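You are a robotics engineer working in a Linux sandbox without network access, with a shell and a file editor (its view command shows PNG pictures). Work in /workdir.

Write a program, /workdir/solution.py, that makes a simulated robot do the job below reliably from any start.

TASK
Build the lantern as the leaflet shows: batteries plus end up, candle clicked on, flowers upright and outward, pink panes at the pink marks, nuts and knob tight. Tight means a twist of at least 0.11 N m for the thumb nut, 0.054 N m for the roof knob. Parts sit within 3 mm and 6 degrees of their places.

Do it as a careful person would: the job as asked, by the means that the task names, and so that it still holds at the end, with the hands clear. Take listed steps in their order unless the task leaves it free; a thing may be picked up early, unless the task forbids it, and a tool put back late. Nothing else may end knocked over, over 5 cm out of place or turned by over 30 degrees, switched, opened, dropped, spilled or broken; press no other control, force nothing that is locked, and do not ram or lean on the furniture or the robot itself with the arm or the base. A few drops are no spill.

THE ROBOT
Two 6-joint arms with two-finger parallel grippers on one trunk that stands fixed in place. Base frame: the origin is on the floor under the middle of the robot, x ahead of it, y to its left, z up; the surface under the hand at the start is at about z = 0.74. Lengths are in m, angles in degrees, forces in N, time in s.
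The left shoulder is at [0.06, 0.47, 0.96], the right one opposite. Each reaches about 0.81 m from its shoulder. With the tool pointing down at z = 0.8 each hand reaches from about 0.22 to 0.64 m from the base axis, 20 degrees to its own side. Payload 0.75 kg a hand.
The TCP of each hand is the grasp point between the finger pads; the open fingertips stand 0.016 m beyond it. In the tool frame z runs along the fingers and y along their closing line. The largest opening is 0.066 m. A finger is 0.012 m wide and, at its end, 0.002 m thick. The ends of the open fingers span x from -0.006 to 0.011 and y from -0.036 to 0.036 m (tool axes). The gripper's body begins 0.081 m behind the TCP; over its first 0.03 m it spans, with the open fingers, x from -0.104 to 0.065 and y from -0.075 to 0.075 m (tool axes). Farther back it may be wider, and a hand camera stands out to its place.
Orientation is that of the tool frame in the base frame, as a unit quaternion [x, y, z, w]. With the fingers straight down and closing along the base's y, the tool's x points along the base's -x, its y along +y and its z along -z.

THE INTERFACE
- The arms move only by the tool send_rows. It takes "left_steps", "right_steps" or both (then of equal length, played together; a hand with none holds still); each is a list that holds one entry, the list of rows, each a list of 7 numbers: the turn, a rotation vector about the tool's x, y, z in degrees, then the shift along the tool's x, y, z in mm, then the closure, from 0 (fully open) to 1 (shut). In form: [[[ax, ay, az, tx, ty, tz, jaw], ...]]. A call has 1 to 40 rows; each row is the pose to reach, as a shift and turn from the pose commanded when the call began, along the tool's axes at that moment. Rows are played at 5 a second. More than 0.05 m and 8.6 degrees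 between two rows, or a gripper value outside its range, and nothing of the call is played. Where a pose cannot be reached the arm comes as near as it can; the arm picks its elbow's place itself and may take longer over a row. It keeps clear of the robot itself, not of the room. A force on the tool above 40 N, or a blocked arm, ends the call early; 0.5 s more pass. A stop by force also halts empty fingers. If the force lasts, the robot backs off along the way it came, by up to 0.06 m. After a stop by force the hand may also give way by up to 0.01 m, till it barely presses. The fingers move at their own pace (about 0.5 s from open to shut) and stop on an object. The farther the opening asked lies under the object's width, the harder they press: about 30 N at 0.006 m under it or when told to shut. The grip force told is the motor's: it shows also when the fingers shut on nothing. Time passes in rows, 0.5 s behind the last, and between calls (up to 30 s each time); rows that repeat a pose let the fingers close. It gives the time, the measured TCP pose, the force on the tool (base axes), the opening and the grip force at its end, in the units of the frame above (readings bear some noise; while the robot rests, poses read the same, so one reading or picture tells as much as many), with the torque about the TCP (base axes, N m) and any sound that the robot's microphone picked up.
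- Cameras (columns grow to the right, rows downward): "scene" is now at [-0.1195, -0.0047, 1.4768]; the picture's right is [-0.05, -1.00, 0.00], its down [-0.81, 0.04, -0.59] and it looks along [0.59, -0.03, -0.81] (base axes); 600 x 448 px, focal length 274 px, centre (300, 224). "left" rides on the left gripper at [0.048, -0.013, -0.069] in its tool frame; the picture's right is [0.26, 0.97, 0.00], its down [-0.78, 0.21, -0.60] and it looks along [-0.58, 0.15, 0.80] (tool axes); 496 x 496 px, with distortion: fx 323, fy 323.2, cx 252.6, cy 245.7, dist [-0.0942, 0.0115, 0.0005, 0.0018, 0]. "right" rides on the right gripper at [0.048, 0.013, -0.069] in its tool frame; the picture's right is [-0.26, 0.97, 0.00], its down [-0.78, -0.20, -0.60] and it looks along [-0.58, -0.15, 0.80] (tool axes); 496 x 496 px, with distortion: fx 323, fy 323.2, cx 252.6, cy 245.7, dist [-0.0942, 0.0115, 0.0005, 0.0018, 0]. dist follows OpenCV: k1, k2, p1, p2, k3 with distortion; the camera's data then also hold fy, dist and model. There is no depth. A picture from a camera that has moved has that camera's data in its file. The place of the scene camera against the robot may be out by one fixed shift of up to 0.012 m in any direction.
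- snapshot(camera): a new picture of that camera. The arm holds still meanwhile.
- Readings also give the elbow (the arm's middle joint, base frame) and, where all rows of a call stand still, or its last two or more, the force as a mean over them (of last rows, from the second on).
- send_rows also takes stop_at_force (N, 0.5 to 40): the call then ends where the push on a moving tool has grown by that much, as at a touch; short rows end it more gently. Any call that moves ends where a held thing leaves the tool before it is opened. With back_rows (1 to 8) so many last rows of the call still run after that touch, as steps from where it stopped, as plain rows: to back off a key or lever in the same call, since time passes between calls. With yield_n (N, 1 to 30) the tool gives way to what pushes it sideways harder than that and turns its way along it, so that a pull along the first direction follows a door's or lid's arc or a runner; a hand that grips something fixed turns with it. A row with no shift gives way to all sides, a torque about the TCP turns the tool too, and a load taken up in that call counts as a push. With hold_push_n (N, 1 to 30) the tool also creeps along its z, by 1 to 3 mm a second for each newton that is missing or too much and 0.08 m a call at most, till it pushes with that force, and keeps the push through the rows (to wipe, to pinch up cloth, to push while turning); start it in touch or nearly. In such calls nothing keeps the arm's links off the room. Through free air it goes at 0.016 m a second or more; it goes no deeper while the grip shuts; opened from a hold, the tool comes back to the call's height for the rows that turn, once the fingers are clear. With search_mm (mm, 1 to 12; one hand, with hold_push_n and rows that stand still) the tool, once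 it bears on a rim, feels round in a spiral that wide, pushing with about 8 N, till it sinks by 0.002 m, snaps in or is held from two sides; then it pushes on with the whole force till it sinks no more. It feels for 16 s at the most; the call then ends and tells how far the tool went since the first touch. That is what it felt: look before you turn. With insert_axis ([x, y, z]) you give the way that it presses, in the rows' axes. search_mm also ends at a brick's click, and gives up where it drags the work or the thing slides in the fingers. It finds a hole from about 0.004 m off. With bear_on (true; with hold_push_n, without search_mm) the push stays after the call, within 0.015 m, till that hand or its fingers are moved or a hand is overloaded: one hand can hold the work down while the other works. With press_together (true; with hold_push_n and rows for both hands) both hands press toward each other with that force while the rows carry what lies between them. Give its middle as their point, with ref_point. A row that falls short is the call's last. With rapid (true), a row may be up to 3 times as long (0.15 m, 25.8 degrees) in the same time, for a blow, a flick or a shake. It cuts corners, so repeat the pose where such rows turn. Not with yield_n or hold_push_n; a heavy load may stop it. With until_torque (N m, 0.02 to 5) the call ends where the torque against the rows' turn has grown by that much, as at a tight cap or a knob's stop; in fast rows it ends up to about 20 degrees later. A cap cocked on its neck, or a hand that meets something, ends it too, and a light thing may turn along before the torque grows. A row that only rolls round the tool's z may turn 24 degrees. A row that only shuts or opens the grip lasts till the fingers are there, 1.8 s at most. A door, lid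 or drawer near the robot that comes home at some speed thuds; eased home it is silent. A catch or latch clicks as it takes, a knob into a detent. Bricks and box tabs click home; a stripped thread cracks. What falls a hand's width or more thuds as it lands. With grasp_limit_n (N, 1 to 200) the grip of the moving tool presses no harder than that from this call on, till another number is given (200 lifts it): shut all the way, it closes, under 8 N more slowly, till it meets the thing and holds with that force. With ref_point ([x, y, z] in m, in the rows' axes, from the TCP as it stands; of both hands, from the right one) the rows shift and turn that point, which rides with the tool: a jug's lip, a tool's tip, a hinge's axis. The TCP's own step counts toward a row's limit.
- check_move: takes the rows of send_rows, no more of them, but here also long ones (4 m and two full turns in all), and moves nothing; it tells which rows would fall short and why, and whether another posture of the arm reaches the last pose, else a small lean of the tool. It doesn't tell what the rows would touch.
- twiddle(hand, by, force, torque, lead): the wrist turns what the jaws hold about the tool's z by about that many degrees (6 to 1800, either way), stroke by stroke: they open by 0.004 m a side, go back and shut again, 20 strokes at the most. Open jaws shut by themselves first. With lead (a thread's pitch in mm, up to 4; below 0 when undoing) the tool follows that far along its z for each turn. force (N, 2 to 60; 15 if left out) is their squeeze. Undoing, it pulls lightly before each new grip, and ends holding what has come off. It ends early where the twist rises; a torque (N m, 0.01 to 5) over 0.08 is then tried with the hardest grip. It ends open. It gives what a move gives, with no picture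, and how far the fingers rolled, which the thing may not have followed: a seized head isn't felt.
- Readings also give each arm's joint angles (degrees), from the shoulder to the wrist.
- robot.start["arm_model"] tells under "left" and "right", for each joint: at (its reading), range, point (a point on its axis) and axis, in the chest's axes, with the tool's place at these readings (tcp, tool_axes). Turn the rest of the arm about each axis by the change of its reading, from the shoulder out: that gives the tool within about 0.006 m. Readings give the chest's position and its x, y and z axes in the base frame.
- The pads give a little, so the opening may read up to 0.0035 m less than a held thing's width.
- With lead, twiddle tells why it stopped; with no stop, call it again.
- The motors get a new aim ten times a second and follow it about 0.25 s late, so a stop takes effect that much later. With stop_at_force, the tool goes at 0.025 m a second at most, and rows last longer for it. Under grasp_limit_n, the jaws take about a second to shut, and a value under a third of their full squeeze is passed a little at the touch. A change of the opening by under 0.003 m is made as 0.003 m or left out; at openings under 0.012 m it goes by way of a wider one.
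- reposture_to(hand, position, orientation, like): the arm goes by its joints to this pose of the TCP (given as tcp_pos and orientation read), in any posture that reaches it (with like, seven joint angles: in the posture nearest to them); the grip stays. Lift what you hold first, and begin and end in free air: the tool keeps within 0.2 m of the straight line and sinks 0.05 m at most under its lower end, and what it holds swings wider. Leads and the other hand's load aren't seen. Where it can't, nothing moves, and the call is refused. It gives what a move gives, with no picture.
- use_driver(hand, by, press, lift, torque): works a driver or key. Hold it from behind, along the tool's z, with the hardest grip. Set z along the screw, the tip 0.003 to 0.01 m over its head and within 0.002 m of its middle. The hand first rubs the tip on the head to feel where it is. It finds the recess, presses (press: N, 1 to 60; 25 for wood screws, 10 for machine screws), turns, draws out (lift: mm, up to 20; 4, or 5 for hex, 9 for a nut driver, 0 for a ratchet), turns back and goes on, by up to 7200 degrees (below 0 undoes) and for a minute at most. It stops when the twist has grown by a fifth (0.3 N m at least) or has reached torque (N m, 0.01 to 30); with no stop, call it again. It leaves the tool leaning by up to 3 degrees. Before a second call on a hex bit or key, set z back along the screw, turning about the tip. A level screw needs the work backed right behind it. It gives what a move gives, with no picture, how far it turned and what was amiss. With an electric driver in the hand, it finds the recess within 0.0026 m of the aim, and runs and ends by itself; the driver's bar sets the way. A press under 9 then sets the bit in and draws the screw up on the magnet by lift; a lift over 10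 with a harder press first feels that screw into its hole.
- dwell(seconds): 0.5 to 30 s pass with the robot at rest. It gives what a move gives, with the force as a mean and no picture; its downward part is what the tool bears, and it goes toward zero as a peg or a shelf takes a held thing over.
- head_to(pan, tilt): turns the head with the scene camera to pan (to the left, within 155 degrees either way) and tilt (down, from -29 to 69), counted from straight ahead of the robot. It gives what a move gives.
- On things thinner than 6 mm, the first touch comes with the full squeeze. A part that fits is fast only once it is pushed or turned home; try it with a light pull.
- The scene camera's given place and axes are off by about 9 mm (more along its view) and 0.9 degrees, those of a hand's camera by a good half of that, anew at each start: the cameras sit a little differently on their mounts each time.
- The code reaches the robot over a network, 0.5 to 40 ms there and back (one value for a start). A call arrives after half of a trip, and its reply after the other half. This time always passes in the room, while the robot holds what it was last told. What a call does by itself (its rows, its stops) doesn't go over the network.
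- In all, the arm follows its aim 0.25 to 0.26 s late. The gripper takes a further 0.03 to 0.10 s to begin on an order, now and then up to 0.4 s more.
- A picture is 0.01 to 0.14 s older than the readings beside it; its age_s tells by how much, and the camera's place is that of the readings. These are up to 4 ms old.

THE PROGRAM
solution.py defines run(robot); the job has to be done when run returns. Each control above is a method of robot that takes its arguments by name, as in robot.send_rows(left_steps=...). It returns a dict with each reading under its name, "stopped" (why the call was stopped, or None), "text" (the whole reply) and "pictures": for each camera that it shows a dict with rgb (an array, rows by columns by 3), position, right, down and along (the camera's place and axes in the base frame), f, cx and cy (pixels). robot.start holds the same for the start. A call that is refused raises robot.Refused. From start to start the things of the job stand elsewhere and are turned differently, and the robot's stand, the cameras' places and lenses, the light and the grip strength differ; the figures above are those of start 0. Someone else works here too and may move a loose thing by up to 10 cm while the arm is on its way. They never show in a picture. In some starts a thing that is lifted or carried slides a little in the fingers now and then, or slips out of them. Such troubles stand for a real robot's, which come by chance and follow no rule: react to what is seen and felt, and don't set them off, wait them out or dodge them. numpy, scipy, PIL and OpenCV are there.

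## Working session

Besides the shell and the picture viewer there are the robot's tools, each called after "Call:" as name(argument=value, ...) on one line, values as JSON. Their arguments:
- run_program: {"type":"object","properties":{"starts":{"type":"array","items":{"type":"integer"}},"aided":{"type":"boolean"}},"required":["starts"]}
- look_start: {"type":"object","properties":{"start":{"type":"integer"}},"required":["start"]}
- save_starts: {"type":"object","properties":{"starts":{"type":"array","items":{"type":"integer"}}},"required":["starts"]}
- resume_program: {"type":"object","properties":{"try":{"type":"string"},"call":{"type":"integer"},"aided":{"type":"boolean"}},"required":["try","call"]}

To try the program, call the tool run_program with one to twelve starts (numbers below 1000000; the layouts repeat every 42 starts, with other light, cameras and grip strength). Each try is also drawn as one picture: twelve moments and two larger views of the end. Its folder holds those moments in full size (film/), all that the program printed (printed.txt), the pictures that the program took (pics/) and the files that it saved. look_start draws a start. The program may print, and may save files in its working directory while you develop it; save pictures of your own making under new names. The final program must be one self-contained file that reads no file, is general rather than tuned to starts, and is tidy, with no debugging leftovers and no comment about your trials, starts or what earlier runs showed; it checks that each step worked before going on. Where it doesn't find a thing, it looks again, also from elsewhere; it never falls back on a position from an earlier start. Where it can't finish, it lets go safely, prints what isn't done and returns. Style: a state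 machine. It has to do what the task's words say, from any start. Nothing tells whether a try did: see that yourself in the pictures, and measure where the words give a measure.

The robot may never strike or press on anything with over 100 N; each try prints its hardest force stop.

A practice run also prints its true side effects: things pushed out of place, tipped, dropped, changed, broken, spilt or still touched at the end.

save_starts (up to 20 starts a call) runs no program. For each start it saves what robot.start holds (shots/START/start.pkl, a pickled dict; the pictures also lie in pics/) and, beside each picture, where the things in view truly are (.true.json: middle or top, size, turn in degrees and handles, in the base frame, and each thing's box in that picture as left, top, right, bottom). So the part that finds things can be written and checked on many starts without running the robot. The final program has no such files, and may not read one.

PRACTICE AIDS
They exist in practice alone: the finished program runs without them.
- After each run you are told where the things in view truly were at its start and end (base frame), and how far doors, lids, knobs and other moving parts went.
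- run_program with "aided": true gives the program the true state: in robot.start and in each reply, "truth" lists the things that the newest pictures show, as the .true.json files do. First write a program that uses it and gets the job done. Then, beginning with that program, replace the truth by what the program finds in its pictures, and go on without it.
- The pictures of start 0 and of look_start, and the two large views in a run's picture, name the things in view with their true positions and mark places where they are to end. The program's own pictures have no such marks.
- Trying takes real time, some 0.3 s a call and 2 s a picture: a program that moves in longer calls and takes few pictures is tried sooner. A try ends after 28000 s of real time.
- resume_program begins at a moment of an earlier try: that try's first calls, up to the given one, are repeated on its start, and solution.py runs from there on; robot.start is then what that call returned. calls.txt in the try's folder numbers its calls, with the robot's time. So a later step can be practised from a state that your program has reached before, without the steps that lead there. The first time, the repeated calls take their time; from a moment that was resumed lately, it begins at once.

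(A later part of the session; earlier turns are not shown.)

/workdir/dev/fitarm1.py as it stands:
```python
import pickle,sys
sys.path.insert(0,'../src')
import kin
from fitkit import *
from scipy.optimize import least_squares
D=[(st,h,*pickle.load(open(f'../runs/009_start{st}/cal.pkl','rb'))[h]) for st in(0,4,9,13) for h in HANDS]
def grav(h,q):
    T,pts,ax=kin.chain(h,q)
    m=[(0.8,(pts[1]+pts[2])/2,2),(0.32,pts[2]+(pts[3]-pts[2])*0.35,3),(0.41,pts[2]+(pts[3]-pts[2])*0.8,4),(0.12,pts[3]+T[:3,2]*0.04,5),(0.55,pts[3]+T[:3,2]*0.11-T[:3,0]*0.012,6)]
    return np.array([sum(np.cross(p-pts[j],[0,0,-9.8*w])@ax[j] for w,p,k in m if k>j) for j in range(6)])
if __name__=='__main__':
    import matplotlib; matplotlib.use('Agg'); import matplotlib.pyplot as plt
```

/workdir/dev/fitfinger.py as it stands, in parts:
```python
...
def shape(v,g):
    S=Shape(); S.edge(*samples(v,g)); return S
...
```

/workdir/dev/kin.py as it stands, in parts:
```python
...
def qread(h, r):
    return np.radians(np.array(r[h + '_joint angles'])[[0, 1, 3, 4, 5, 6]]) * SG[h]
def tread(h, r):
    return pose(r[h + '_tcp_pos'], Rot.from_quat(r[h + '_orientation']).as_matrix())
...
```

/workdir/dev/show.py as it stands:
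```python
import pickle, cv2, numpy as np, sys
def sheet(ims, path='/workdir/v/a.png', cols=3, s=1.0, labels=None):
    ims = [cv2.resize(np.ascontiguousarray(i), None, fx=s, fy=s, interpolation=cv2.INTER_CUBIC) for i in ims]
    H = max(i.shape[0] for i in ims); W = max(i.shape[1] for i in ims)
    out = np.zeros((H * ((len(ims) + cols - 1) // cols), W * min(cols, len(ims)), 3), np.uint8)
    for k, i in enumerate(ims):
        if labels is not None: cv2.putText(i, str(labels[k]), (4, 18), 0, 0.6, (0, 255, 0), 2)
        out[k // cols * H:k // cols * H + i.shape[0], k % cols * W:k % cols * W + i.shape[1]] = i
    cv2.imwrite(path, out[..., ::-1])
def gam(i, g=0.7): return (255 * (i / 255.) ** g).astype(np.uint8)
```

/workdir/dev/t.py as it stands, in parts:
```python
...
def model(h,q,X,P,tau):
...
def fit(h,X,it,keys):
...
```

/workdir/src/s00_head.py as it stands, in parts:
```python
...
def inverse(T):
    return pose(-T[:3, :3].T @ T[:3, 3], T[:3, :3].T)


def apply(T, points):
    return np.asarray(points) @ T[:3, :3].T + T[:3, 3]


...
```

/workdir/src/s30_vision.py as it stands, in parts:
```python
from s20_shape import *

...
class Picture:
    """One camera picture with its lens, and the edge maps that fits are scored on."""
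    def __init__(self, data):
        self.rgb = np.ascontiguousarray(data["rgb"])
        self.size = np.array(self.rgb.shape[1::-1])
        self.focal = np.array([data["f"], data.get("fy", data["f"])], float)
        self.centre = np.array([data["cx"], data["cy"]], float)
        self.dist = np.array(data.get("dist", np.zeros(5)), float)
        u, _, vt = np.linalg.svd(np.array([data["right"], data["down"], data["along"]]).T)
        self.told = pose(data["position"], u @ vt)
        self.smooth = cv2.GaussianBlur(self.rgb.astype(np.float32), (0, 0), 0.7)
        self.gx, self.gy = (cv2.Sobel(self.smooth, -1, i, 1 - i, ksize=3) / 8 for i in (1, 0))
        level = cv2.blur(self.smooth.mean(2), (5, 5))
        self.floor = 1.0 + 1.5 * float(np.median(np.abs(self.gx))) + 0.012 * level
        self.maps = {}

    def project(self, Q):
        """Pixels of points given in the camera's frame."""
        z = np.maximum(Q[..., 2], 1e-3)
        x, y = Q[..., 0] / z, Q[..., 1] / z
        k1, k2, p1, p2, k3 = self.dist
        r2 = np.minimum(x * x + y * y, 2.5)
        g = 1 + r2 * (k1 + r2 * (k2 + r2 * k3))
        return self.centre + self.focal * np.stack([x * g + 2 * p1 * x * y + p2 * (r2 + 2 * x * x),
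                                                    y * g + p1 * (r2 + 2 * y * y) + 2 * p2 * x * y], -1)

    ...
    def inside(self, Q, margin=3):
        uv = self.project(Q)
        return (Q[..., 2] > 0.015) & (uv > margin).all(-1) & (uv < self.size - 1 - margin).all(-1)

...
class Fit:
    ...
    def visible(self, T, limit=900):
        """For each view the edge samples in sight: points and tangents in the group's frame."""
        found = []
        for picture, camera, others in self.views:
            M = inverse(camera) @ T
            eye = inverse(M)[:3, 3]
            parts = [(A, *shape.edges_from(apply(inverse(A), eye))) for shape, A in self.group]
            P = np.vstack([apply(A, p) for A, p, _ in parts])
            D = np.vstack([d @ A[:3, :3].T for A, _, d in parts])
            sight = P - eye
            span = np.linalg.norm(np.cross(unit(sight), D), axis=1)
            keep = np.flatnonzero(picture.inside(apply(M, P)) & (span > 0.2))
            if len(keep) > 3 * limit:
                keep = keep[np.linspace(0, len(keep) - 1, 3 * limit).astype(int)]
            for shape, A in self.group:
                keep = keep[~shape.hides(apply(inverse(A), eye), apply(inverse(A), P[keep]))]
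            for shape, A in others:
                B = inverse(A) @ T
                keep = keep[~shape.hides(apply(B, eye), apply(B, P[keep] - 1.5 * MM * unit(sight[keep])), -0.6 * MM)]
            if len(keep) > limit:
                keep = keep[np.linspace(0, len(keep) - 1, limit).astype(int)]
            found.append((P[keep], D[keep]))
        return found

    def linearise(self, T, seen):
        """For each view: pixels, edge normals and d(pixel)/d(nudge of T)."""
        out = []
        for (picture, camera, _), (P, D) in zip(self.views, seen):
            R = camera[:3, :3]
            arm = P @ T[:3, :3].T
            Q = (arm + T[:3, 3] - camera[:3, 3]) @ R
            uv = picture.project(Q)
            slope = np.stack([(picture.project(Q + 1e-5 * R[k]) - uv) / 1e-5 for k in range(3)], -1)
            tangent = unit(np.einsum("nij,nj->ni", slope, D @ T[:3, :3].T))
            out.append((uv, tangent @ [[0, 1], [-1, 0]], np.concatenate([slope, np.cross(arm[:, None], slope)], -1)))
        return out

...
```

```bash
cd /workdir/dev; cat > t2.py <<'EOF'
from t import *
L=pickle.load(open('../runs/008_start4/log.pkl','rb'))
M={h:(X,fit(h,X,it,['off','ts','bs','bt'])[0]) for st,h,X,it in D if st==4}
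def true(h,r):
    X,P=M[h]; q=kin.ik(h,kin.tread(h,r),kin.qread(h,r)); C=model(h,q,X,P,0); T=model(h,q,np.eye(4),dict(P,ts=np.zeros(3)),0); return C,T
items=[]
for n,l in enumerate(L):
    if l[0]=='snap' and 'other' in l[3]:
        C=true('left',l[3])[0]; T=true('right',l[3]['other'])[1]; items.append((l[3]['pic'],inverse(T)@C,l[3]['other']['right_finger_gap']))
pickle.dump(items,open('grip.pkl','wb')); print([(i[1][:3,3].round(2),i[2]) for i in items])
EOF
python t2.py; cat > gripview.py <<'EOF'
from fitkit import *
items=pickle.load(open('grip.pkl','rb'))
def solids(g):
    S=[]
    box=lambda x0,x1,y0,y1,z0,z1:[(x,y,z) for x in(x0,x1) for y in(y0,y1) for z in(z0,z1)]
    for s in(-1,1):
        f=lambda pts:[(x,s*(g/2+y),z) for x,y,z in pts]
        S.append(f([(-1.6,0,15.7),(8.2,0,15.7),(-1.6,1.7,15.7),(8.2,1.7,15.7),(-25,6.3,-49),(-25,30,-49),(21,6.8,-49),(21,30,-49)]))
        S.append(f(box(-25,25,0,30,-82,-49)))
    S.append(box(-28,28,-75,75,-130,-81)); S.append(box(-104,-28,-22,22,-130,-81)); S.append(box(28,65,-5,28,-100,-60))
    return S
ims=[]
for pic,C,g in [items[i] for i in eval(sys.argv[1])]:
    p=Picture(pic); im=cv2.resize(gam(p.rgb,0.5),None,fx=2,fy=2,interpolation=cv2.INTER_CUBIC)
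    for s in solids(g*1e3):
        s=np.array(s)*MM; uv=p.project(apply(inverse(C),s)); hull=cv2.convexHull((uv*2+0.5).astype(np.int32)); cv2.polylines(im,[hull],True,(255,0,0),1)
    ims.append(im[0:640,150:850])
sheet(ims,cols=2)
EOF
python gripview.py "[0,3,6,2]"
```

```text
[(array([ 0.05,  0.27, -0.08]), 0.0658), (array([ 0.05,  0.27, -0.08]), 0.0), (array([-0.15,  0.22, -0.08]), 0.0657), (array([-0.26,  0.05, -0.08]), 0.0657), (array([-0.26,  0.05, -0.08]), 0.0), (array([-0.22, -0.15, -0.08]), 0.0658), (array([-0.05, -0.26, -0.08]), 0.0658), (array([-0.05, -0.26, -0.08]), 0.0)]
```

View /workdir/v/a.png

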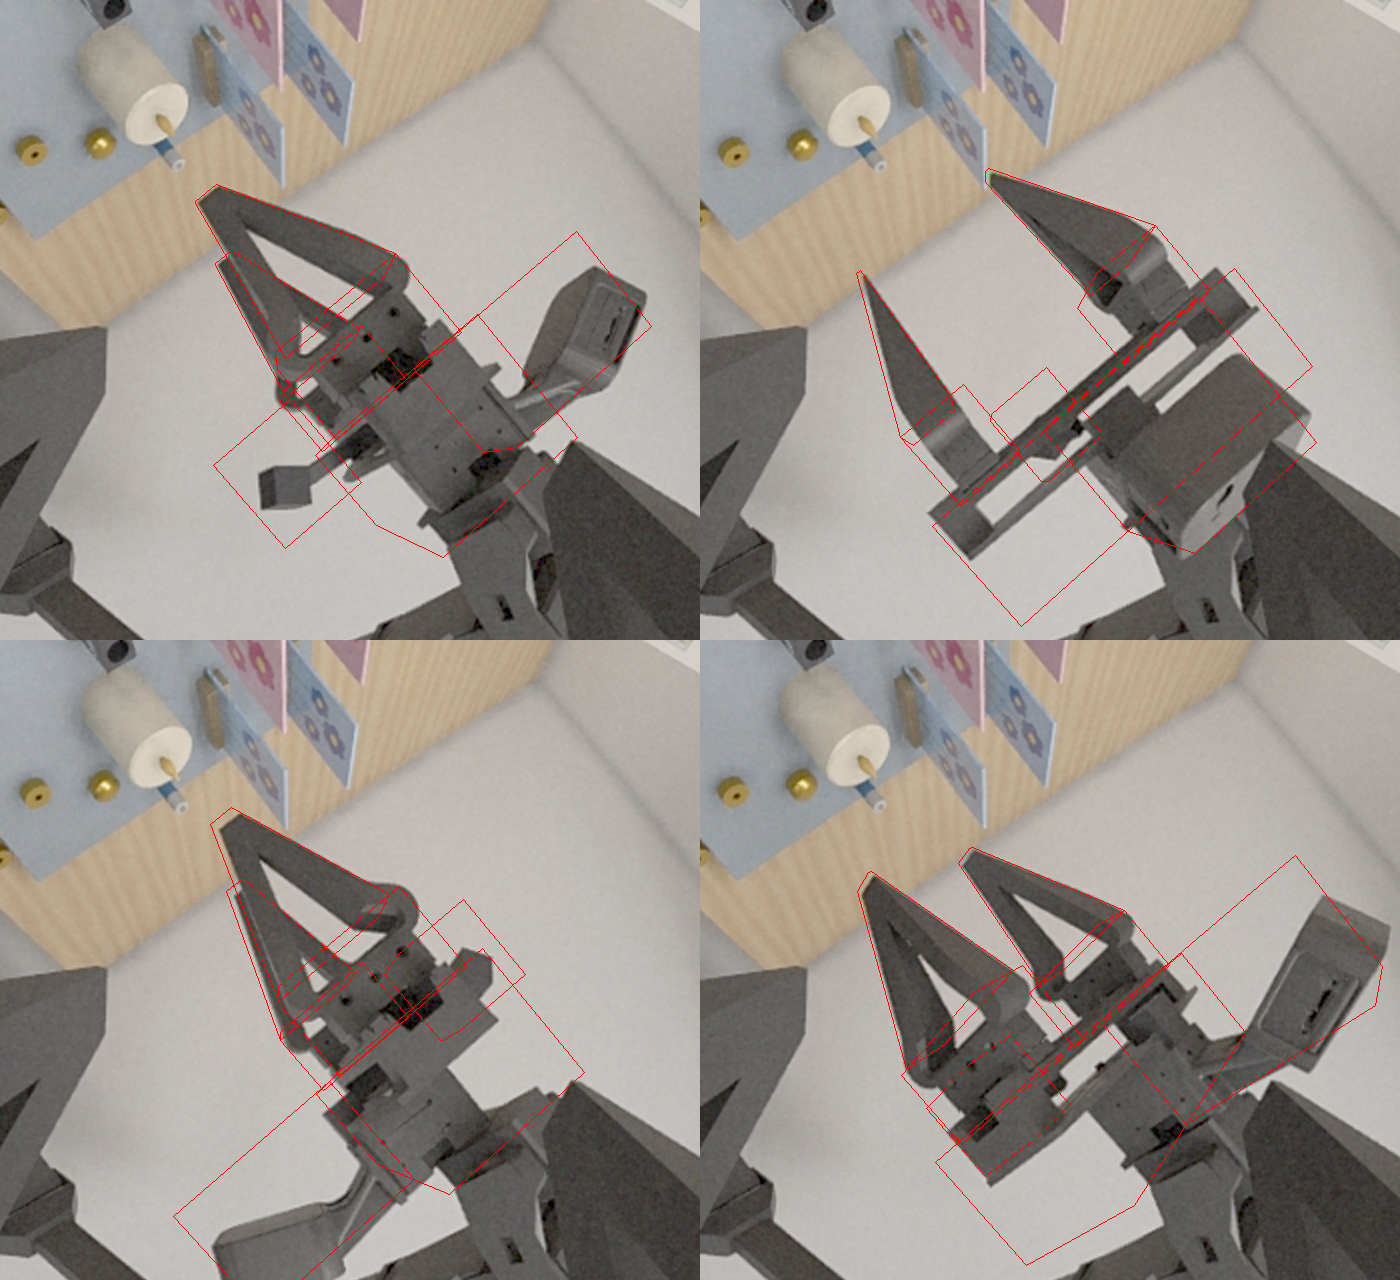

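```bash
cd /workdir/dev; python -c "
import pickle
from show import *
L=pickle.load(open('../runs/007_start4/log.pkl','rb'))
def c(n,x,y,w=110,rot=True):
    im=gam(L[n-1][3]['pic']['rgb'],0.55); x=min(max(x-w//2,0),496-w); y=min(max(y-w//2,0),496-w); im=im[y:y+w,x:x+w]
    return cv2.resize(im[::-1,::-1] if rot else im,(330,330),interpolation=cv2.INTER_CUBIC)
sheet([c(104,430,70,130),c(108,265,120,80),c(101,385,30,110),c(91,165,330,90),c(67,250,130,130),c(63,230,165,150),c(112,280,165,120),c(116,370,80,150),c(112,275,75,60),c(112,365,85,60),c(112,205,70,80),c(108,380,115,50)],cols=4)
"; python - <<'EOF'
import json,glob
seen={}
for f in sorted(glob.glob('/workdir/shots/*/pics/*scene.true.json')):
    d=json.load(open(f)); d=d if isinstance(d,list) else d.get('things',d)
    for t in d:
        k=(t['name'],round(t.get('tilt',0)/10)*10)
        if k not in seen: seen[k]=[0,t,f.split('/')[3]]
        seen[k][0]+=1
for k in sorted(seen): print(k,seen[k][0],seen[k][2],{a:b for a,b in seen[k][1].items() if a not in('name','box')})
EOF
```

```text
('battery', 0) 78 1 {'centre': [0.291, -0.039, 0.776], 'size': [0.014, 0.014, 0.05], 'yaw': 176.0, 'tilt': 0, 'foot_top_z': [0.751, 0.801]}
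('battery', 90) 7 10 {'centre': [0.245, -0.232, 0.747], 'size': [0.014, 0.014, 0.05], 'yaw': 92.0, 'tilt': 90, 'foot_top_z': [0.739, 0.755]}
('battery holder', 0) 34 0 {'centre': [0.648, -0.26, 0.763], 'size': [0.054, 0.054, 0.046], 'yaw': 127.0, 'tilt': 0, 'foot_top_z': [0.74, 0.786]}
('battery holder', 10) 6 1 {'centre': [0.258, -0.101, 0.765], 'size': [0.054, 0.054, 0.046], 'yaw': -89.0, 'tilt': 12, 'foot_top_z': [0.737, 0.793]}
('battery holder', 20) 7 12 {'centre': [0.358, -0.405, 0.77], 'size': [0.054, 0.054, 0.046], 'yaw': -122.0, 'tilt': 22, 'foot_top_z': [0.734, 0.805]}
('battery holder', 40) 1 28 {'centre': [0.257, -0.061, 0.77], 'size': [0.054, 0.054, 0.046], 'yaw': 49.0, 'tilt': 38, 'foot_top_z': [0.729, 0.811]}
('blue flower pane', 0) 96 0 {'centre': [0.553, -0.31, 0.807], 'size': [0.087, 0.003, 0.113], 'yaw': -90.0, 'tilt': 2, 'foot_top_z': [0.751, 0.864]}
('candle', 0) 21 11 {'centre': [0.405, -0.245, 0.793], 'size': [0.054, 0.054, 0.085], 'yaw': 90.0, 'tilt': 0, 'foot_top_z': [0.751, 0.836]}
('candle', 90) 27 0 {'centre': [0.394, -0.304, 0.778], 'size': [0.054, 0.054, 0.085], 'yaw': -74.0, 'tilt': 90, 'foot_top_z': [0.742, 0.814]}
('corner post', 0) 192 0 {'centre': [0.545, 0.15, 0.811], 'size': [0.022, 0.022, 0.12], 'yaw': -90.0, 'tilt': 0, 'foot_top_z': [0.751, 0.871]}
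('lantern roof', 0) 47 0 {'centre': [0.385, 0.155, 0.778], 'size': [0.092, 0.092, 0.055], 'yaw': -90.0, 'tilt': 0, 'foot_top_z': [0.751, 0.806]}
('lantern roof', 10) 1 36 {'centre': [0.601, 0.369, 0.773], 'size': [0.092, 0.092, 0.055], 'yaw': -6.0, 'tilt': 11, 'foot_top_z': [0.737, 0.81]}
('pink flower pane', 0) 96 0 {'centre': [0.553, -0.18, 0.807], 'size': [0.087, 0.003, 0.113], 'yaw': -90.0, 'tilt': 2, 'foot_top_z': [0.751, 0.864]}
('thumb nut', 0) 98 0 {'centre': [0.281, -0.051, 0.757], 'size': [0.023, 0.023, 0.012], 'yaw': -53.0, 'tilt': 0, 'foot_top_z': [0.751, 0.763]}
('thumb nut', 30) 4 2 {'centre': [0.265, -0.198, 0.749], 'size': [0.023, 0.023, 0.012], 'yaw': -122.0, 'tilt': 32, 'foot_top_z': [0.735, 0.762]}
('thumb nut', 50) 2 39 {'centre': [0.267, -0.146, 0.751], 'size': [0.023, 0.023, 0.012], 'yaw': 145.0, 'tilt': 52, 'foot_top_z': [0.735, 0.766]}
('thumb nut', 90) 3 3 {'centre': [0.315, -0.178, 0.752], 'size': [0.023, 0.023, 0.012], 'yaw': 92.0, 'tilt': 90, 'foot_top_z': [0.739, 0.764]}
('top frame', 0) 48 0 {'centre': [0.39, 0.3, 0.768], 'size': [0.132, 0.132, 0.006], 'yaw': -90.0, 'tilt': 0, 'foot_top_z': [0.765, 0.771]}
```

View /workdir/v/a.png

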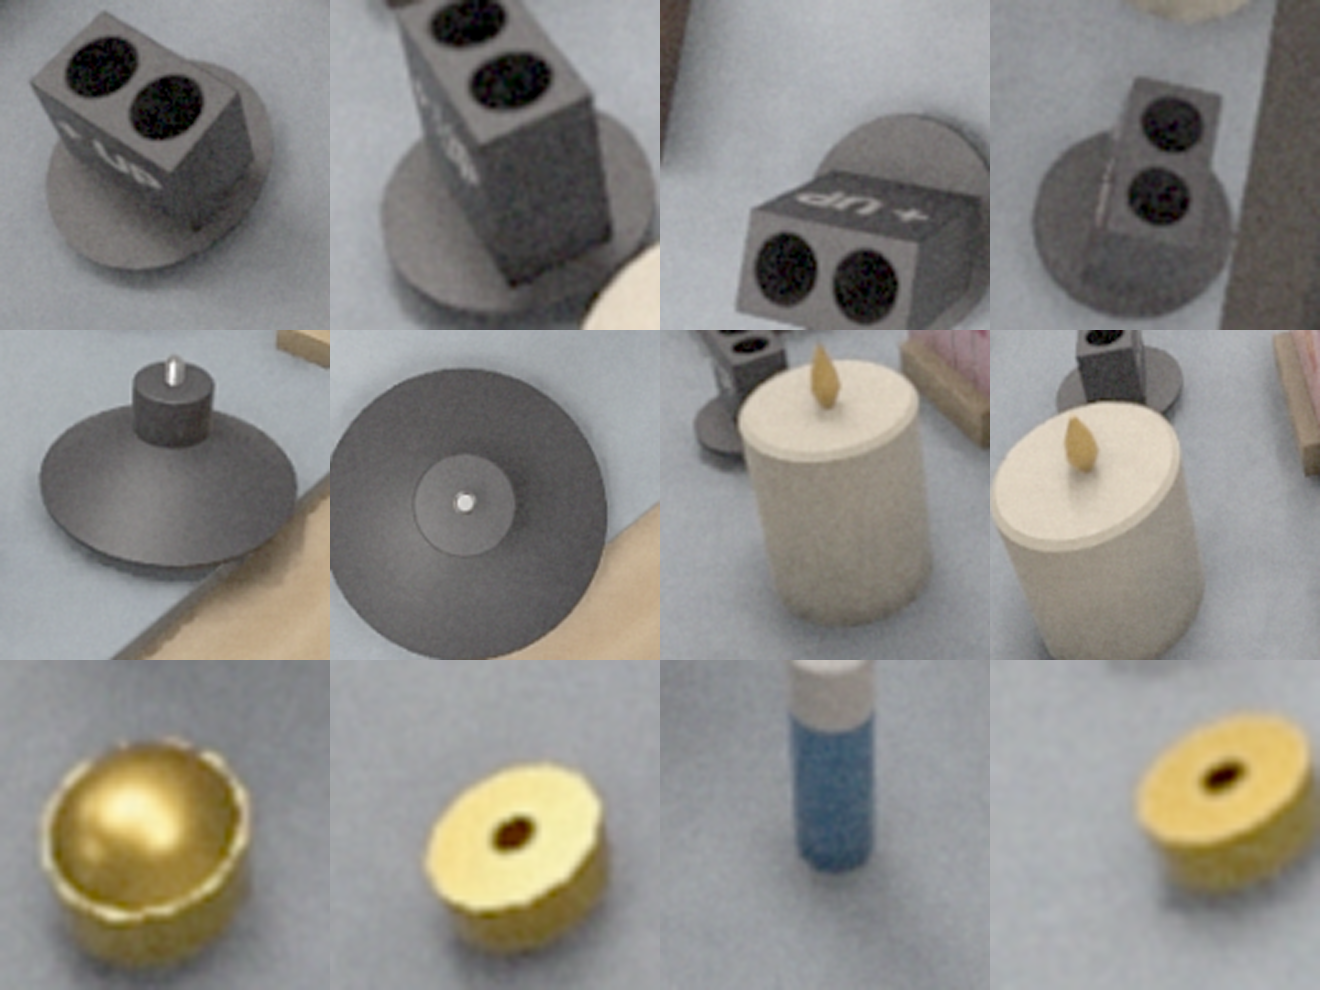

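```bash
cd /workdir/src; mkdir -p ../old; cp s*.py ../old/
cat > s00_head.py <<'EOF'
"""Builds the flower lantern with two arms.

Lengths are in mm and angles in radians. Poses are 4x4 matrices in the kit's frame: its origin is
on the mat under the middle of the lantern's base, x points away from the robot and z up.
"""
import itertools

import cv2
import numpy as np
from scipy.spatial import ConvexHull
from scipy.spatial.transform import Rotation

cv2.setNumThreads(1)
DEG = np.pi / 180
UP = np.array([0.0, 0.0, 1.0])
HANDS = ("left", "right")


# ---------------------------------------------------------------- rigid motions

def rot_about(axis, a):
    """Rotation matrices about a coordinate axis, for one angle or an array of them."""
    i, j = (axis + 1) % 3, (axis + 2) % 3
    R = np.zeros(np.shape(a) + (3, 3))
    R[..., axis, axis] = 1
    R[..., i, i] = R[..., j, j] = np.cos(a)
    R[..., j, i] = np.sin(a)
    R[..., i, j] = -R[..., j, i]
    return R


def rot_x(a):
    return rot_about(0, a)


def rot_y(a):
    return rot_about(1, a)


def rot_z(a):
    return rot_about(2, a)


def rot_exp(w):
    return cv2.Rodrigues(np.asarray(w, float))[0]


def rot_log(R):
    v = 0.5 * np.array([R[2, 1] - R[1, 2], R[0, 2] - R[2, 0], R[1, 0] - R[0, 1]])
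    s, c = np.linalg.norm(v), 0.5 * (np.trace(R) - 1)
    if c < -0.9:
        return Rotation.from_matrix(R).as_rotvec()
    return v if s < 1e-9 else v * np.arctan2(s, c) / s


def pose(p=(0, 0, 0), R=np.eye(3)):
    T = np.zeros(np.broadcast_shapes(np.shape(p)[:-1], np.shape(R)[:-2]) + (4, 4))
    T[..., :3, :3], T[..., :3, 3], T[..., 3, 3] = R, p, 1
    return T


def inverse(T):
    R = np.swapaxes(T[..., :3, :3], -1, -2)
    return pose(-(R @ T[..., :3, 3:])[..., 0], R)


def apply(T, points):
    """Points (or one point) moved by a pose; a stack of poses gives a stack of results."""
    if T.ndim == 2:
        return np.asarray(points) @ T[:3, :3].T + T[:3, 3]
    return np.atleast_2d(points) @ np.swapaxes(T[..., :3, :3], -1, -2) + T[..., None, :3, 3]


def shifted(T, d):
    return pose(T[..., :3, 3] + d, T[..., :3, :3])


def nudged(T, x):
    """T shifted by x[:3] and turned by x[3:] about its own origin, both in the parent's axes."""
    return pose(T[:3, 3] + x[:3], rot_exp(x[3:]) @ T[:3, :3])


def offset(A, B):
    """The x with nudged(B, x) == A."""
    return np.r_[A[:3, 3] - B[:3, 3], rot_log(A[:3, :3] @ B[:3, :3].T)]


def lever(d):
    """Takes a nudge about one point to the same nudge about a point d farther on."""
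    J = np.eye(6)
    J[:3, 3:] = np.cross(np.eye(3), d).T
    return J


def turned(R):
    """Takes a nudge into axes turned by R."""
    return np.kron(np.eye(2), R)


def length(v):
    return np.linalg.norm(v, axis=-1)


def unit(v):
    return v / (length(v)[..., None] + 1e-12)


def wrap(a, period=2 * np.pi):
    return (a + period / 2) % period - period / 2


def angle_between(a, b):
    return np.arccos(np.clip(np.sum(unit(a) * unit(b), -1), -1, 1))


def turn_onto(a, b):
    """The least rotation that takes the direction a to b."""
    axis = np.cross(a, b)
    if length(axis) < 1e-9:
        axis = np.cross(a, [0.3, 0.8, 0.5])
    return rot_exp(unit(axis) * angle_between(a, b))


def aimed(heading, pitch, roll=0.0):
    """Tool axes: from straight down, leant by pitch toward heading and rolled about the fingers."""
    return rot_z(heading) @ rot_y(-pitch) @ rot_z(roll) @ np.diag([-1.0, 1.0, -1.0])


def combinations(*lists):
    """Every choice of one value from each list, as one flat array per list."""
    return [a.ravel() for a in np.meshgrid(*lists, indexing="ij")]


def spread(shift, turn):
    """A 6x6 covariance from standard deviations in mm and degrees (numbers or triples)."""
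    return np.diag(np.r_[np.broadcast_to(shift, 3), np.broadcast_to(turn, 3) * DEG] ** 2)
EOF
cat > s10_kinematics.py <<'EOF'
from s00_head import *


# ---------------------------------------------------------------- kinematics and its calibration

SHOULDER = {"left": np.array([60.0, 470, 960]), "right": np.array([60.0, -470, 960])}
UPPER_ARM, FOREARM, HAND = np.array([59.55, 0, 300]), 300.0, 199.8
FLANGE_TO_TOOL = np.array([[0, 0, 1.0], [0, 1, 0], [-1, 0, 0]])
JOINT_LOW = np.array([-120, -95, 26, -166, 12, -166]) * DEG
JOINT_HIGH = np.array([120, 66, 165, 166, 119, 166]) * DEG


def forward(q):
    """Tool pose in the shoulder's frame, and a point on and the axis of each joint."""
    q = np.asarray(q)
    R1 = rot_z(q[..., 0])
    R3 = R1 @ rot_y(q[..., 1] + q[..., 2] - np.pi / 2)
    R4 = R3 @ rot_x(q[..., 3])
    R6 = R4 @ rot_y(q[..., 4]) @ rot_x(q[..., 5])
    elbow = R1 @ rot_y(q[..., 1]) @ UPPER_ARM
    wrist = elbow + FOREARM * R3[..., 0]
    points = np.stack([0 * elbow, 0 * elbow, elbow, wrist, wrist, wrist], -2)
    axes = np.stack([R1[..., 2], R1[..., 1], R1[..., 1], R3[..., 0], R4[..., 1], R6[..., 0]], -2)
    return pose(wrist + HAND * R6[..., 0], R6 @ FLANGE_TO_TOOL), points, axes


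def backward(T):
    """Joint angles for tool poses in the shoulder's frame, with the wrist bent down; NaN out of reach."""
    R6 = T[..., :3, :3] @ FLANGE_TO_TOOL.T
    wrist = T[..., :3, 3] - HAND * R6[..., 0]
    upper, slant = length(UPPER_ARM), np.arctan2(UPPER_ARM[0], UPPER_ARM[2])
    c = (length(wrist) ** 2 - upper ** 2 - FOREARM ** 2) / (2 * upper * FOREARM)
    bend = np.arccos(np.where(np.abs(c) <= 1, c, np.nan))
    q1 = np.arctan2(wrist[..., 1], wrist[..., 0])
    q2 = np.arctan2(length(wrist[..., :2]), wrist[..., 2]) - np.arctan2(FOREARM * np.sin(bend), upper + FOREARM * c) - slant
    M = np.swapaxes(rot_z(q1) @ rot_y(q2 + bend + slant - np.pi / 2), -1, -2) @ R6
    return np.stack([q1, q2, bend + slant, np.arctan2(M[..., 1, 0], -M[..., 2, 0]),
                     np.arccos(np.clip(M[..., 0, 0], -1, 1)), np.arctan2(M[..., 0, 1], M[..., 0, 2])], -1)


def joint_room(q):
    """How far postures lie within the joints' working ranges; negative outside."""
    return np.nan_to_num(np.minimum(q - JOINT_LOW, JOINT_HIGH - q).min(-1), nan=-9)


def camera_mount(hand):
    side = 1 if hand == "left" else -1
    axes = np.array([[side * 0.2563, 0.9666, 0], [-0.7757, side * 0.2052, -0.5967], [-0.5766, side * 0.153, 0.8025]])
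    u, _, vt = np.linalg.svd(axes.T)
    return pose([47.8, -side * 12.7, -69.3], u @ vt)


class Calibration:
    """Where an arm and its camera truly are for given joint readings, learnt from pictures of the kit.

    The unknowns are the shoulder's pose, the joints' zeros and the camera's place on the tool.
    """

    def __init__(self, hand, kit):
        self.first = pose(SHOULDER[hand] - kit), camera_mount(hand)
        self.shoulder, self.mount = self.first
        self.zero = np.zeros(6)
        self.prior = np.diag(1 / np.r_[14, 14, 3, np.array([0.6, 0.6, 1, 1.3, 0.7, 0.4, 3.5, 1.6, 2.2]) * DEG,
                                       4.5, 3.5, 5, np.full(3, 0.35 * DEG)] ** 2)
        self.cov = np.linalg.inv(self.prior)
        self.fingers = self.mount, np.zeros((6, 6))
        self.sights = []

    def tool(self, q):
        return self.shoulder @ forward(q + self.zero)[0]

    def joints(self, T):
        return backward(inverse(self.shoulder) @ T) - self.zero

    def camera(self, q):
        return self.tool(q) @ self.mount

    def skeleton(self, q):
        """Shoulder, elbow, wrist and the root of the fingers."""
        T, points, _ = forward(q + self.zero)
        line = np.concatenate([points[..., 1:4, :], (T[..., :3, 3] - 90 * T[..., :3, 2])[..., None, :]], -2)
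        return apply(self.shoulder, line)

    def slopes(self, q):
        """The camera's pose and how the unknowns nudge it."""
        T, points, axes = forward(q + self.zero)
        C = self.shoulder @ T @ self.mount
        points, axes = apply(self.shoulder, points), axes @ self.shoulder[:3, :3].T
        by_joints = np.c_[np.cross(axes, C[:3, 3] - points), axes].T
        return C, np.c_[lever(C[:3, 3] - self.shoulder[:3, 3]), by_joints, turned(self.shoulder[:3, :3] @ T[:3, :3])]

    def doubt(self, q):
        """Covariance of the camera's pose."""
        J = self.slopes(q)[1]
        return J @ self.cov @ J.T + spread(0.5, 0.15)

    def learn(self, q, C, info):
        """Takes in that the camera was seen to be at C; sights from postures near q count most."""
        self.sights.append((q, C, np.linalg.inv(info + np.linalg.inv(spread(100, 30)))))
        for _ in range(3):
            away = np.r_[offset(self.shoulder, self.first[0]), self.zero, offset(self.mount, self.first[1])]
            H, b = self.prior.copy(), -self.prior @ away
            H[12:, 12:] += self.fingers[1]
            b[12:] += self.fingers[1] @ offset(self.fingers[0], self.mount)
            for joints, seen, cov in self.sights:
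                model, J = self.slopes(joints)
                far = min(1.0, length(joints - q) / (40 * DEG))
                W = np.linalg.inv(cov + spread(0.2, 0.06) + far * spread(0.5, 0.1))
                miss = offset(seen, model)
                if len(self.sights) > 5:
                    W = W / (1 + miss @ W @ miss / 30)
                H += J.T @ W @ J
                b += J.T @ W @ miss
            self.cov = np.linalg.inv(H)
            x = self.cov @ b
            self.shoulder, self.zero, self.mount = nudged(self.shoulder, x[:6]), self.zero + x[6:12], nudged(self.mount, x[12:])
EOF
cat > s20_shape.py <<'EOF'
from s10_kinematics import *


# ---------------------------------------------------------------- shapes

def square(x, y, z, dx, dy):
    return np.array([(x + i * dx / 2, y + j * dy / 2, z) for i, j in ((-1, -1), (1, -1), (1, 1), (-1, 1))], float)


def ring(x, y, z, r, n):
    a = np.linspace(0, 2 * np.pi, n, endpoint=False)
    return np.c_[x + r * np.cos(a), y + r * np.sin(a), z + 0 * a]


def cuboid(xs, ys, zs):
    return np.array(list(itertools.product(xs, ys, zs)), float)


class Shape:
    """A rigid thing as convex solids (to hide and to hit) and edges (to be seen)."""

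    def __init__(self, step=2.0):
        self.step = step
        self.solids, self.rounds = [], []
        self.points, self.tangents = np.zeros((0, 3)), np.zeros((0, 3))
        self.skin = np.zeros((0, 3), np.float32)

    def solid(self, corners, spacing=5.0):
        """Adds a convex solid; points along its sharp ridges join the skin that may touch other things."""
        corners = np.asarray(corners, float)
        hull = ConvexHull(corners)
        planes = np.unique(hull.equations.round(5), axis=0)
        skin = [corners]
        for face, others, normal in zip(hull.simplices, hull.neighbors, hull.equations[:, :3]):
            for k, other in enumerate(others):
                a, b = sorted(np.delete(face, k))
                if normal @ hull.equations[other, :3] < 0.99:
                    n = int(length(corners[a] - corners[b]) / spacing)
                    skin.append(np.linspace(corners[a], corners[b], n + 2)[1:-1])
        skin = np.unique(np.vstack(skin).round(2), axis=0).astype(np.float32)
        middle = (corners.min(0) + corners.max(0)) / 2
        self.solids.append((planes.astype(np.float32), skin, middle, length(corners - middle).max()))
        self.skin = np.vstack([self.skin, skin])

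    def edge(self, points, tangents):
        self.points = np.vstack([self.points, points])
        self.tangents = np.vstack([self.tangents, tangents])

    def line(self, a, b):
        a, b = np.asarray(a, float), np.asarray(b, float)
        n = max(2, round(length(b - a) / self.step))
        self.edge(np.linspace(a, b, n + 2)[1:-1], np.tile(unit(b - a), (n, 1)))

    def loop(self, corners):
        for a, b in zip(corners, np.roll(corners, -1, axis=0)):
            self.line(a, b)

    def circle(self, x, y, z, r):
        points = ring(x, y, z, r, max(12, int(2 * np.pi * r / self.step)))
        self.edge(points, np.cross(UP, points - (x, y, z)) / r)

    def box(self, x, y, z0, z1, dx, dy, edges=True):
        low, high = square(x, y, z0, dx, dy), square(x, y, z1, dx, dy)
        self.solid(np.vstack([low, high]))
        if edges:
            self.loop(low)
            self.loop(high)
            for a, b in zip(low, high):
                self.line(a, b)

    def barrel(self, x, y, z0, z1, r0, r1=None, rims=(True, True), outline=True):
        r1 = r0 if r1 is None else r1
        n = 6 if max(r0, r1) < 5 else 10 if max(r0, r1) < 15 else 16
        self.solid(np.vstack([ring(x, y, z0, r0, n), ring(x, y, z1, r1, n)]), 8.0)
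        for show, r, z in zip(rims, (r0, r1), (z0, z1)):
            if show:
                self.circle(x, y, z, r)
        if outline:
            self.rounds.append((x, y, z0, z1, r0, r1))

    def edges_from(self, eye):
        """All edge samples, with the outlines of round solids as seen from eye."""
        points, tangents = [self.points], [self.tangents]
        for x, y, z0, z1, r0, r1 in self.rounds:
            d = np.hypot(eye[0] - x, eye[1] - y)
            r_eye = r0 + (r1 - r0) * (eye[2] - z0) / (z1 - z0)
            if abs(r_eye) >= d:
                continue
            n = max(2, int(np.hypot(z1 - z0, r1 - r0) / self.step))
            for side in (-1, 1):
                a = np.arctan2(eye[1] - y, eye[0] - x) + side * np.arccos(r_eye / d)
                low, high = (np.array([x + r * np.cos(a), y + r * np.sin(a), z]) for r, z in ((r0, z0), (r1, z1)))
                points.append(np.linspace(low, high, n + 2)[1:-1])
                tangents.append(np.tile(unit(high - low), (n, 1)))
        return np.vstack(points), np.vstack(tangents)

    def hides(self, eye, points, slack=0.15):
        """Which points lie behind one of the solids; all in the shape's own frame."""
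        hidden = np.zeros(len(points), bool)
        rays = points - eye
        sights = unit(rays)
        for planes, _, middle, radius in self.solids:
            d = middle - eye
            near = np.flatnonzero(~hidden & (d @ d - np.maximum(sights @ d, 0) ** 2 < (radius + 2) ** 2))
            if len(near):
                start = planes[:, :3] @ eye + planes[:, 3] + slack
                rate = rays[near] @ planes[:, :3].T
                t = -start / np.where(np.abs(rate) < 1e-9, 1e-9, rate)
                hidden[near] = np.maximum(np.where(rate < 0, t, 0).max(1), 0) < np.minimum(np.where(rate >= 0, t, 1).min(1), 1)
        return hidden


def depth_of(points, planes, T):
    """For each pose in T: how near the points, moved by it, come to the convex solid with these planes."""
    moved = (planes @ T).astype(np.float32)
    return (moved[..., :3] @ points.T + moved[..., 3:]).max(1).min(1)


def clearance(shape, poses, things, enough=25.0):
    """The least gap between the shape, at each of the poses, and the things [(shape, pose)]; at most enough."""
    poses = np.reshape(poses, (-1, 4, 4))
    gap = np.full(len(poses), enough)
    middles = apply(poses, np.array([s[2] for s in shape.solids]))
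    radii = np.array([s[3] for s in shape.solids])
    for other, place in things:
        theirs = apply(place, np.array([s[2] for s in other.solids]))
        rough = length(middles[:, :, None] - theirs) - radii[:, None] - np.array([s[3] for s in other.solids])
        if rough.min() >= enough:
            continue
        T = inverse(place) @ poses
        back = inverse(T)
        for i, j in zip(*np.nonzero(rough.min(0) < enough)):
            mine, solid = shape.solids[i], other.solids[j]
            k = np.flatnonzero((rough[:, i, j] < gap) & (gap > -1))
            k = k[(apply(T[k], mine[2])[:, 0] @ solid[0][:, :3].T + solid[0][:, 3]).max(1) - mine[3] < gap[k]]
            if len(k):
                gap[k] = np.minimum.reduce([gap[k], depth_of(mine[1], solid[0], T[k]), depth_of(solid[1], mine[0], back[k])])
    return gap
EOF
sed -i 's/from s20_shape import/from s25_parts import/; s/np.maximum(Q\[..., 2\], 1e-3)/np.maximum(Q[..., 2], 1.0)/; s/Q\[..., 2\] > 0.015/Q[..., 2] > 15/; s/1.5 \* MM \* unit/1.5 * unit/; s/-0.6 \* MM/-0.6/; s/Q + 1e-5 \* R\[k\]) - uv) \/ 1e-5/Q + 0.01 * R[k]) - uv) \/ 0.01/; s/pose(data\["position"\], u @ vt)/pose(1000 * np.array(data["position"]), u @ vt)/' s30_vision.py; grep -n "MM\|1e-" s30_vision.py
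```

```text
35:        flat = cv2.undistortPointsIter(np.asarray(pixels, float).reshape(-1, 1, 2), K, self.dist, None, None, (3, 20, 1e-9))
75:        fine = 0.25 * (before[i, k] - after[i, k]) / np.minimum(before[i, k] - 2 * here[i, k] + after[i, k], -1e-6)
141:        grid = np.array(list(itertools.product(*[np.arange(-c, c + 1) * step / (s + 1e-9) for c, s in zip(counts, sizes)])))
```

```bash
cd /workdir/dev; cat > t2.py <<'EOF'
from kin import *
import pickle,glob
np.set_printoptions(precision=2)
o=pickle.load(open('../runs/011_start4/log.pkl','rb'));h='right'
n=len(o)//2
for s in 'DE':
  P=[x for x in o[:n] if x[0]==s][6:24]
  for x in P: print(s,x[1],x[2],np.degrees(x[4]-x[5]),np.degrees(x[5]-x[3]))
  for part in(o[:n],o[n:]):
    for s2 in s+'B': print(s2,'sd read-cmd',np.degrees([x[4]-x[5] for x in part if x[0]==s2]).std(0),np.degrees([x[4]-x[5] for x in part if x[0]==s2]).mean(0))
EOF
python t2.py
```

```text
D 1 0 [ 0.    0.4   0.78 -0.04  0.25 -0.01] [ 0.09 -0.54 -0.6  -0.09 -0.35 -0.07]
D 1 1 [-0.1   0.38  0.81  0.23  0.28 -0.11] [ 0.02 -0.44 -0.73  0.   -0.28 -0.01]
D 1 2 [-0.02  0.41  0.88 -0.12  0.47  0.44] [ 0.07 -0.4  -0.78 -0.16 -0.28  0.08]
D 1 3 [-0.11  0.43  0.88 -0.06 -0.02  0.14] [ 0.04 -0.41 -0.85  0.04 -0.42 -0.28]
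D 1 4 [-0.12  0.36  1.02 -0.08  0.24  0.09] [ 0.09 -0.42 -0.87  0.05 -0.11 -0.18]
D 1 5 [-0.15  0.4   0.97  0.06  0.11 -0.13] [ 0.11 -0.38 -0.98  0.07 -0.2  -0.12]
D 2 0 [-0.15  0.6   0.75 -0.12  0.23  0.2 ] [ 0.14 -0.39 -0.97 -0.02 -0.14  0.05]
D 2 1 [-0.1   0.31  0.96 -0.15  0.33  0.22] [ 0.15 -0.53 -0.82  0.08 -0.2  -0.12]
D 2 2 [-0.1   0.36  0.82  0.18  0.54 -0.07] [ 0.11 -0.38 -0.92  0.13 -0.29 -0.19]
D 2 3 [-0.22  0.35  0.94 -0.03  0.07  0.04] [ 0.11 -0.37 -0.85 -0.09 -0.47 -0.01]
D 2 4 [-0.21  0.14  0.89  0.16 -0.1  -0.07] [ 0.19 -0.36 -0.91 -0.   -0.19 -0.03]
D 2 5 [-0.17  0.38  0.78  0.25  0.31 -0.27] [ 0.2  -0.2  -0.9  -0.11  0.02  0.04]
D 3 0 [-0.16  0.54  0.68  0.12  0.1   0.06] [ 0.18 -0.33 -0.81 -0.21 -0.21  0.2 ]
D 3 1 [-0.02  0.33  0.96 -0.15  0.21  0.41] [ 0.17 -0.48 -0.72 -0.15 -0.13  0.02]
D 3 2 [-0.04  0.59  0.46  0.34  0.5  -0.25] [ 0.06 -0.37 -0.89  0.06 -0.19 -0.28]
D 3 3 [-0.18  0.54  0.81 -0.22  0.13  0.25] [ 0.05 -0.53 -0.59 -0.22 -0.41  0.09]
D 3 4 [ 0.03  0.42  0.86 -0.14  0.42  0.2 ] [ 0.14 -0.53 -0.74  0.09 -0.21 -0.14]
D 3 5 [ 0.12  0.43  0.86 -0.2   0.57  0.35] [ 0.02 -0.45 -0.82  0.12 -0.35 -0.18]
D sd read-cmd [0.08 0.13 0.18 0.2  0.19 0.24] [-0.09  0.43  0.82 -0.01  0.27  0.09]
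B sd read-cmd [0.09 0.16 0.26 0.25 0.22 0.32] [ 0.01  0.43  0.91 -0.14  0.22  0.31]
D sd read-cmd [0.1  0.13 0.16 0.24 0.15 0.27] [-0.11  0.25  0.86 -0.26  0.3   0.11]
B sd read-cmd [0.16 0.11 0.18 0.25 0.21 0.31] [-0.15  0.23  0.86 -0.3   0.33  0.14]
E 1 0 [ 0.08  2.06 -0.15  0.59 -0.07 -0.56] [-0.08 -2.16  0.06 -0.33  0.21  0.12]
E 1 1 [ 0.22  1.94  0.2   0.04 -0.35  0.11] [-0.08 -2.09  0.13 -0.51  0.11  0.43]
E 1 2 [ 0.25  2.16 -0.02 -0.18 -0.38  0.35] [-0.18 -1.98 -0.1  -0.18  0.28  0.05]
E 1 3 [ 0.05  1.97 -0.01  0.55 -0.41 -0.39] [-0.23 -2.11 -0.02  0.07  0.35 -0.23]
E 1 4 [ 0.    1.87  0.38 -0.14 -0.65  0.15] [-0.1  -2.01 -0.   -0.36  0.39  0.21]
E 1 5 [ 0.05  1.87 -0.01  0.73 -0.35 -0.52] [-0.03 -1.91 -0.26 -0.01  0.57 -0.04]
E 2 0 [ 0.14  1.92  0.07  0.52 -0.24 -0.15] [-0.04 -1.88 -0.07 -0.51  0.42  0.35]
E 2 1 [ 0.25  2.14 -0.21  0.6  -0.03 -0.34] [-0.11 -1.91 -0.07 -0.52  0.29  0.21]
E 2 2 [ 0.15  1.96  0.04  0.22 -0.    0.03] [-0.21 -2.07  0.12 -0.58  0.11  0.3 ]
E 2 3 [ 0.07  2.09 -0.33  1.04 -0.04 -0.78] [-0.17 -2.    0.01 -0.33  0.03  0.07]
E 2 4 [ 0.07  2.04 -0.34  0.92 -0.13 -0.59] [-0.1  -2.06  0.23 -0.83  0.04  0.57]
E 2 5 [ 0.12  2.02 -0.02  0.4  -0.28 -0.24] [-0.08 -2.05  0.31 -0.89  0.1   0.58]
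E 3 0 [ 0.23  2.27 -0.49  0.76  0.34 -0.7 ] [-0.11 -2.03  0.11 -0.55  0.22  0.34]
E 3 1 [ 0.1   2.25 -0.47  0.78 -0.12 -0.63] [-0.19 -2.2   0.38 -0.7  -0.17  0.59]
E 3 2 [-0.01  2.17 -0.26  0.83 -0.28 -0.78] [-0.13 -2.23  0.44 -0.75  0.03  0.62]
E 3 3 [ 0.13  1.92 -0.01  0.72 -0.18 -0.6 ] [-0.03 -2.19  0.31 -0.81  0.21  0.73]
E 3 4 [ 0.27  2.22 -0.2   0.48  0.14 -0.18] [-0.1  -2.    0.1  -0.75  0.19  0.64]
E 3 5 [ 0.14  1.87  0.04  0.39 -0.05 -0.3 ] [-0.22 -2.15  0.17 -0.56 -0.04  0.31]
E sd read-cmd [0.09 0.13 0.22 0.29 0.21 0.31] [ 0.13  2.03 -0.04  0.44 -0.17 -0.24]
B sd read-cmd [0.09 0.16 0.26 0.25 0.22 0.32] [ 0.01  0.43  0.91 -0.14  0.22  0.31]
E sd read-cmd [0.14 0.13 0.18 0.23 0.21 0.24] [ 0.14  1.43  0.04  0.16 -0.24 -0.26]
B sd read-cmd [0.16 0.11 0.18 0.25 0.21 0.31] [-0.15  0.23  0.86 -0.3   0.33  0.14]
```

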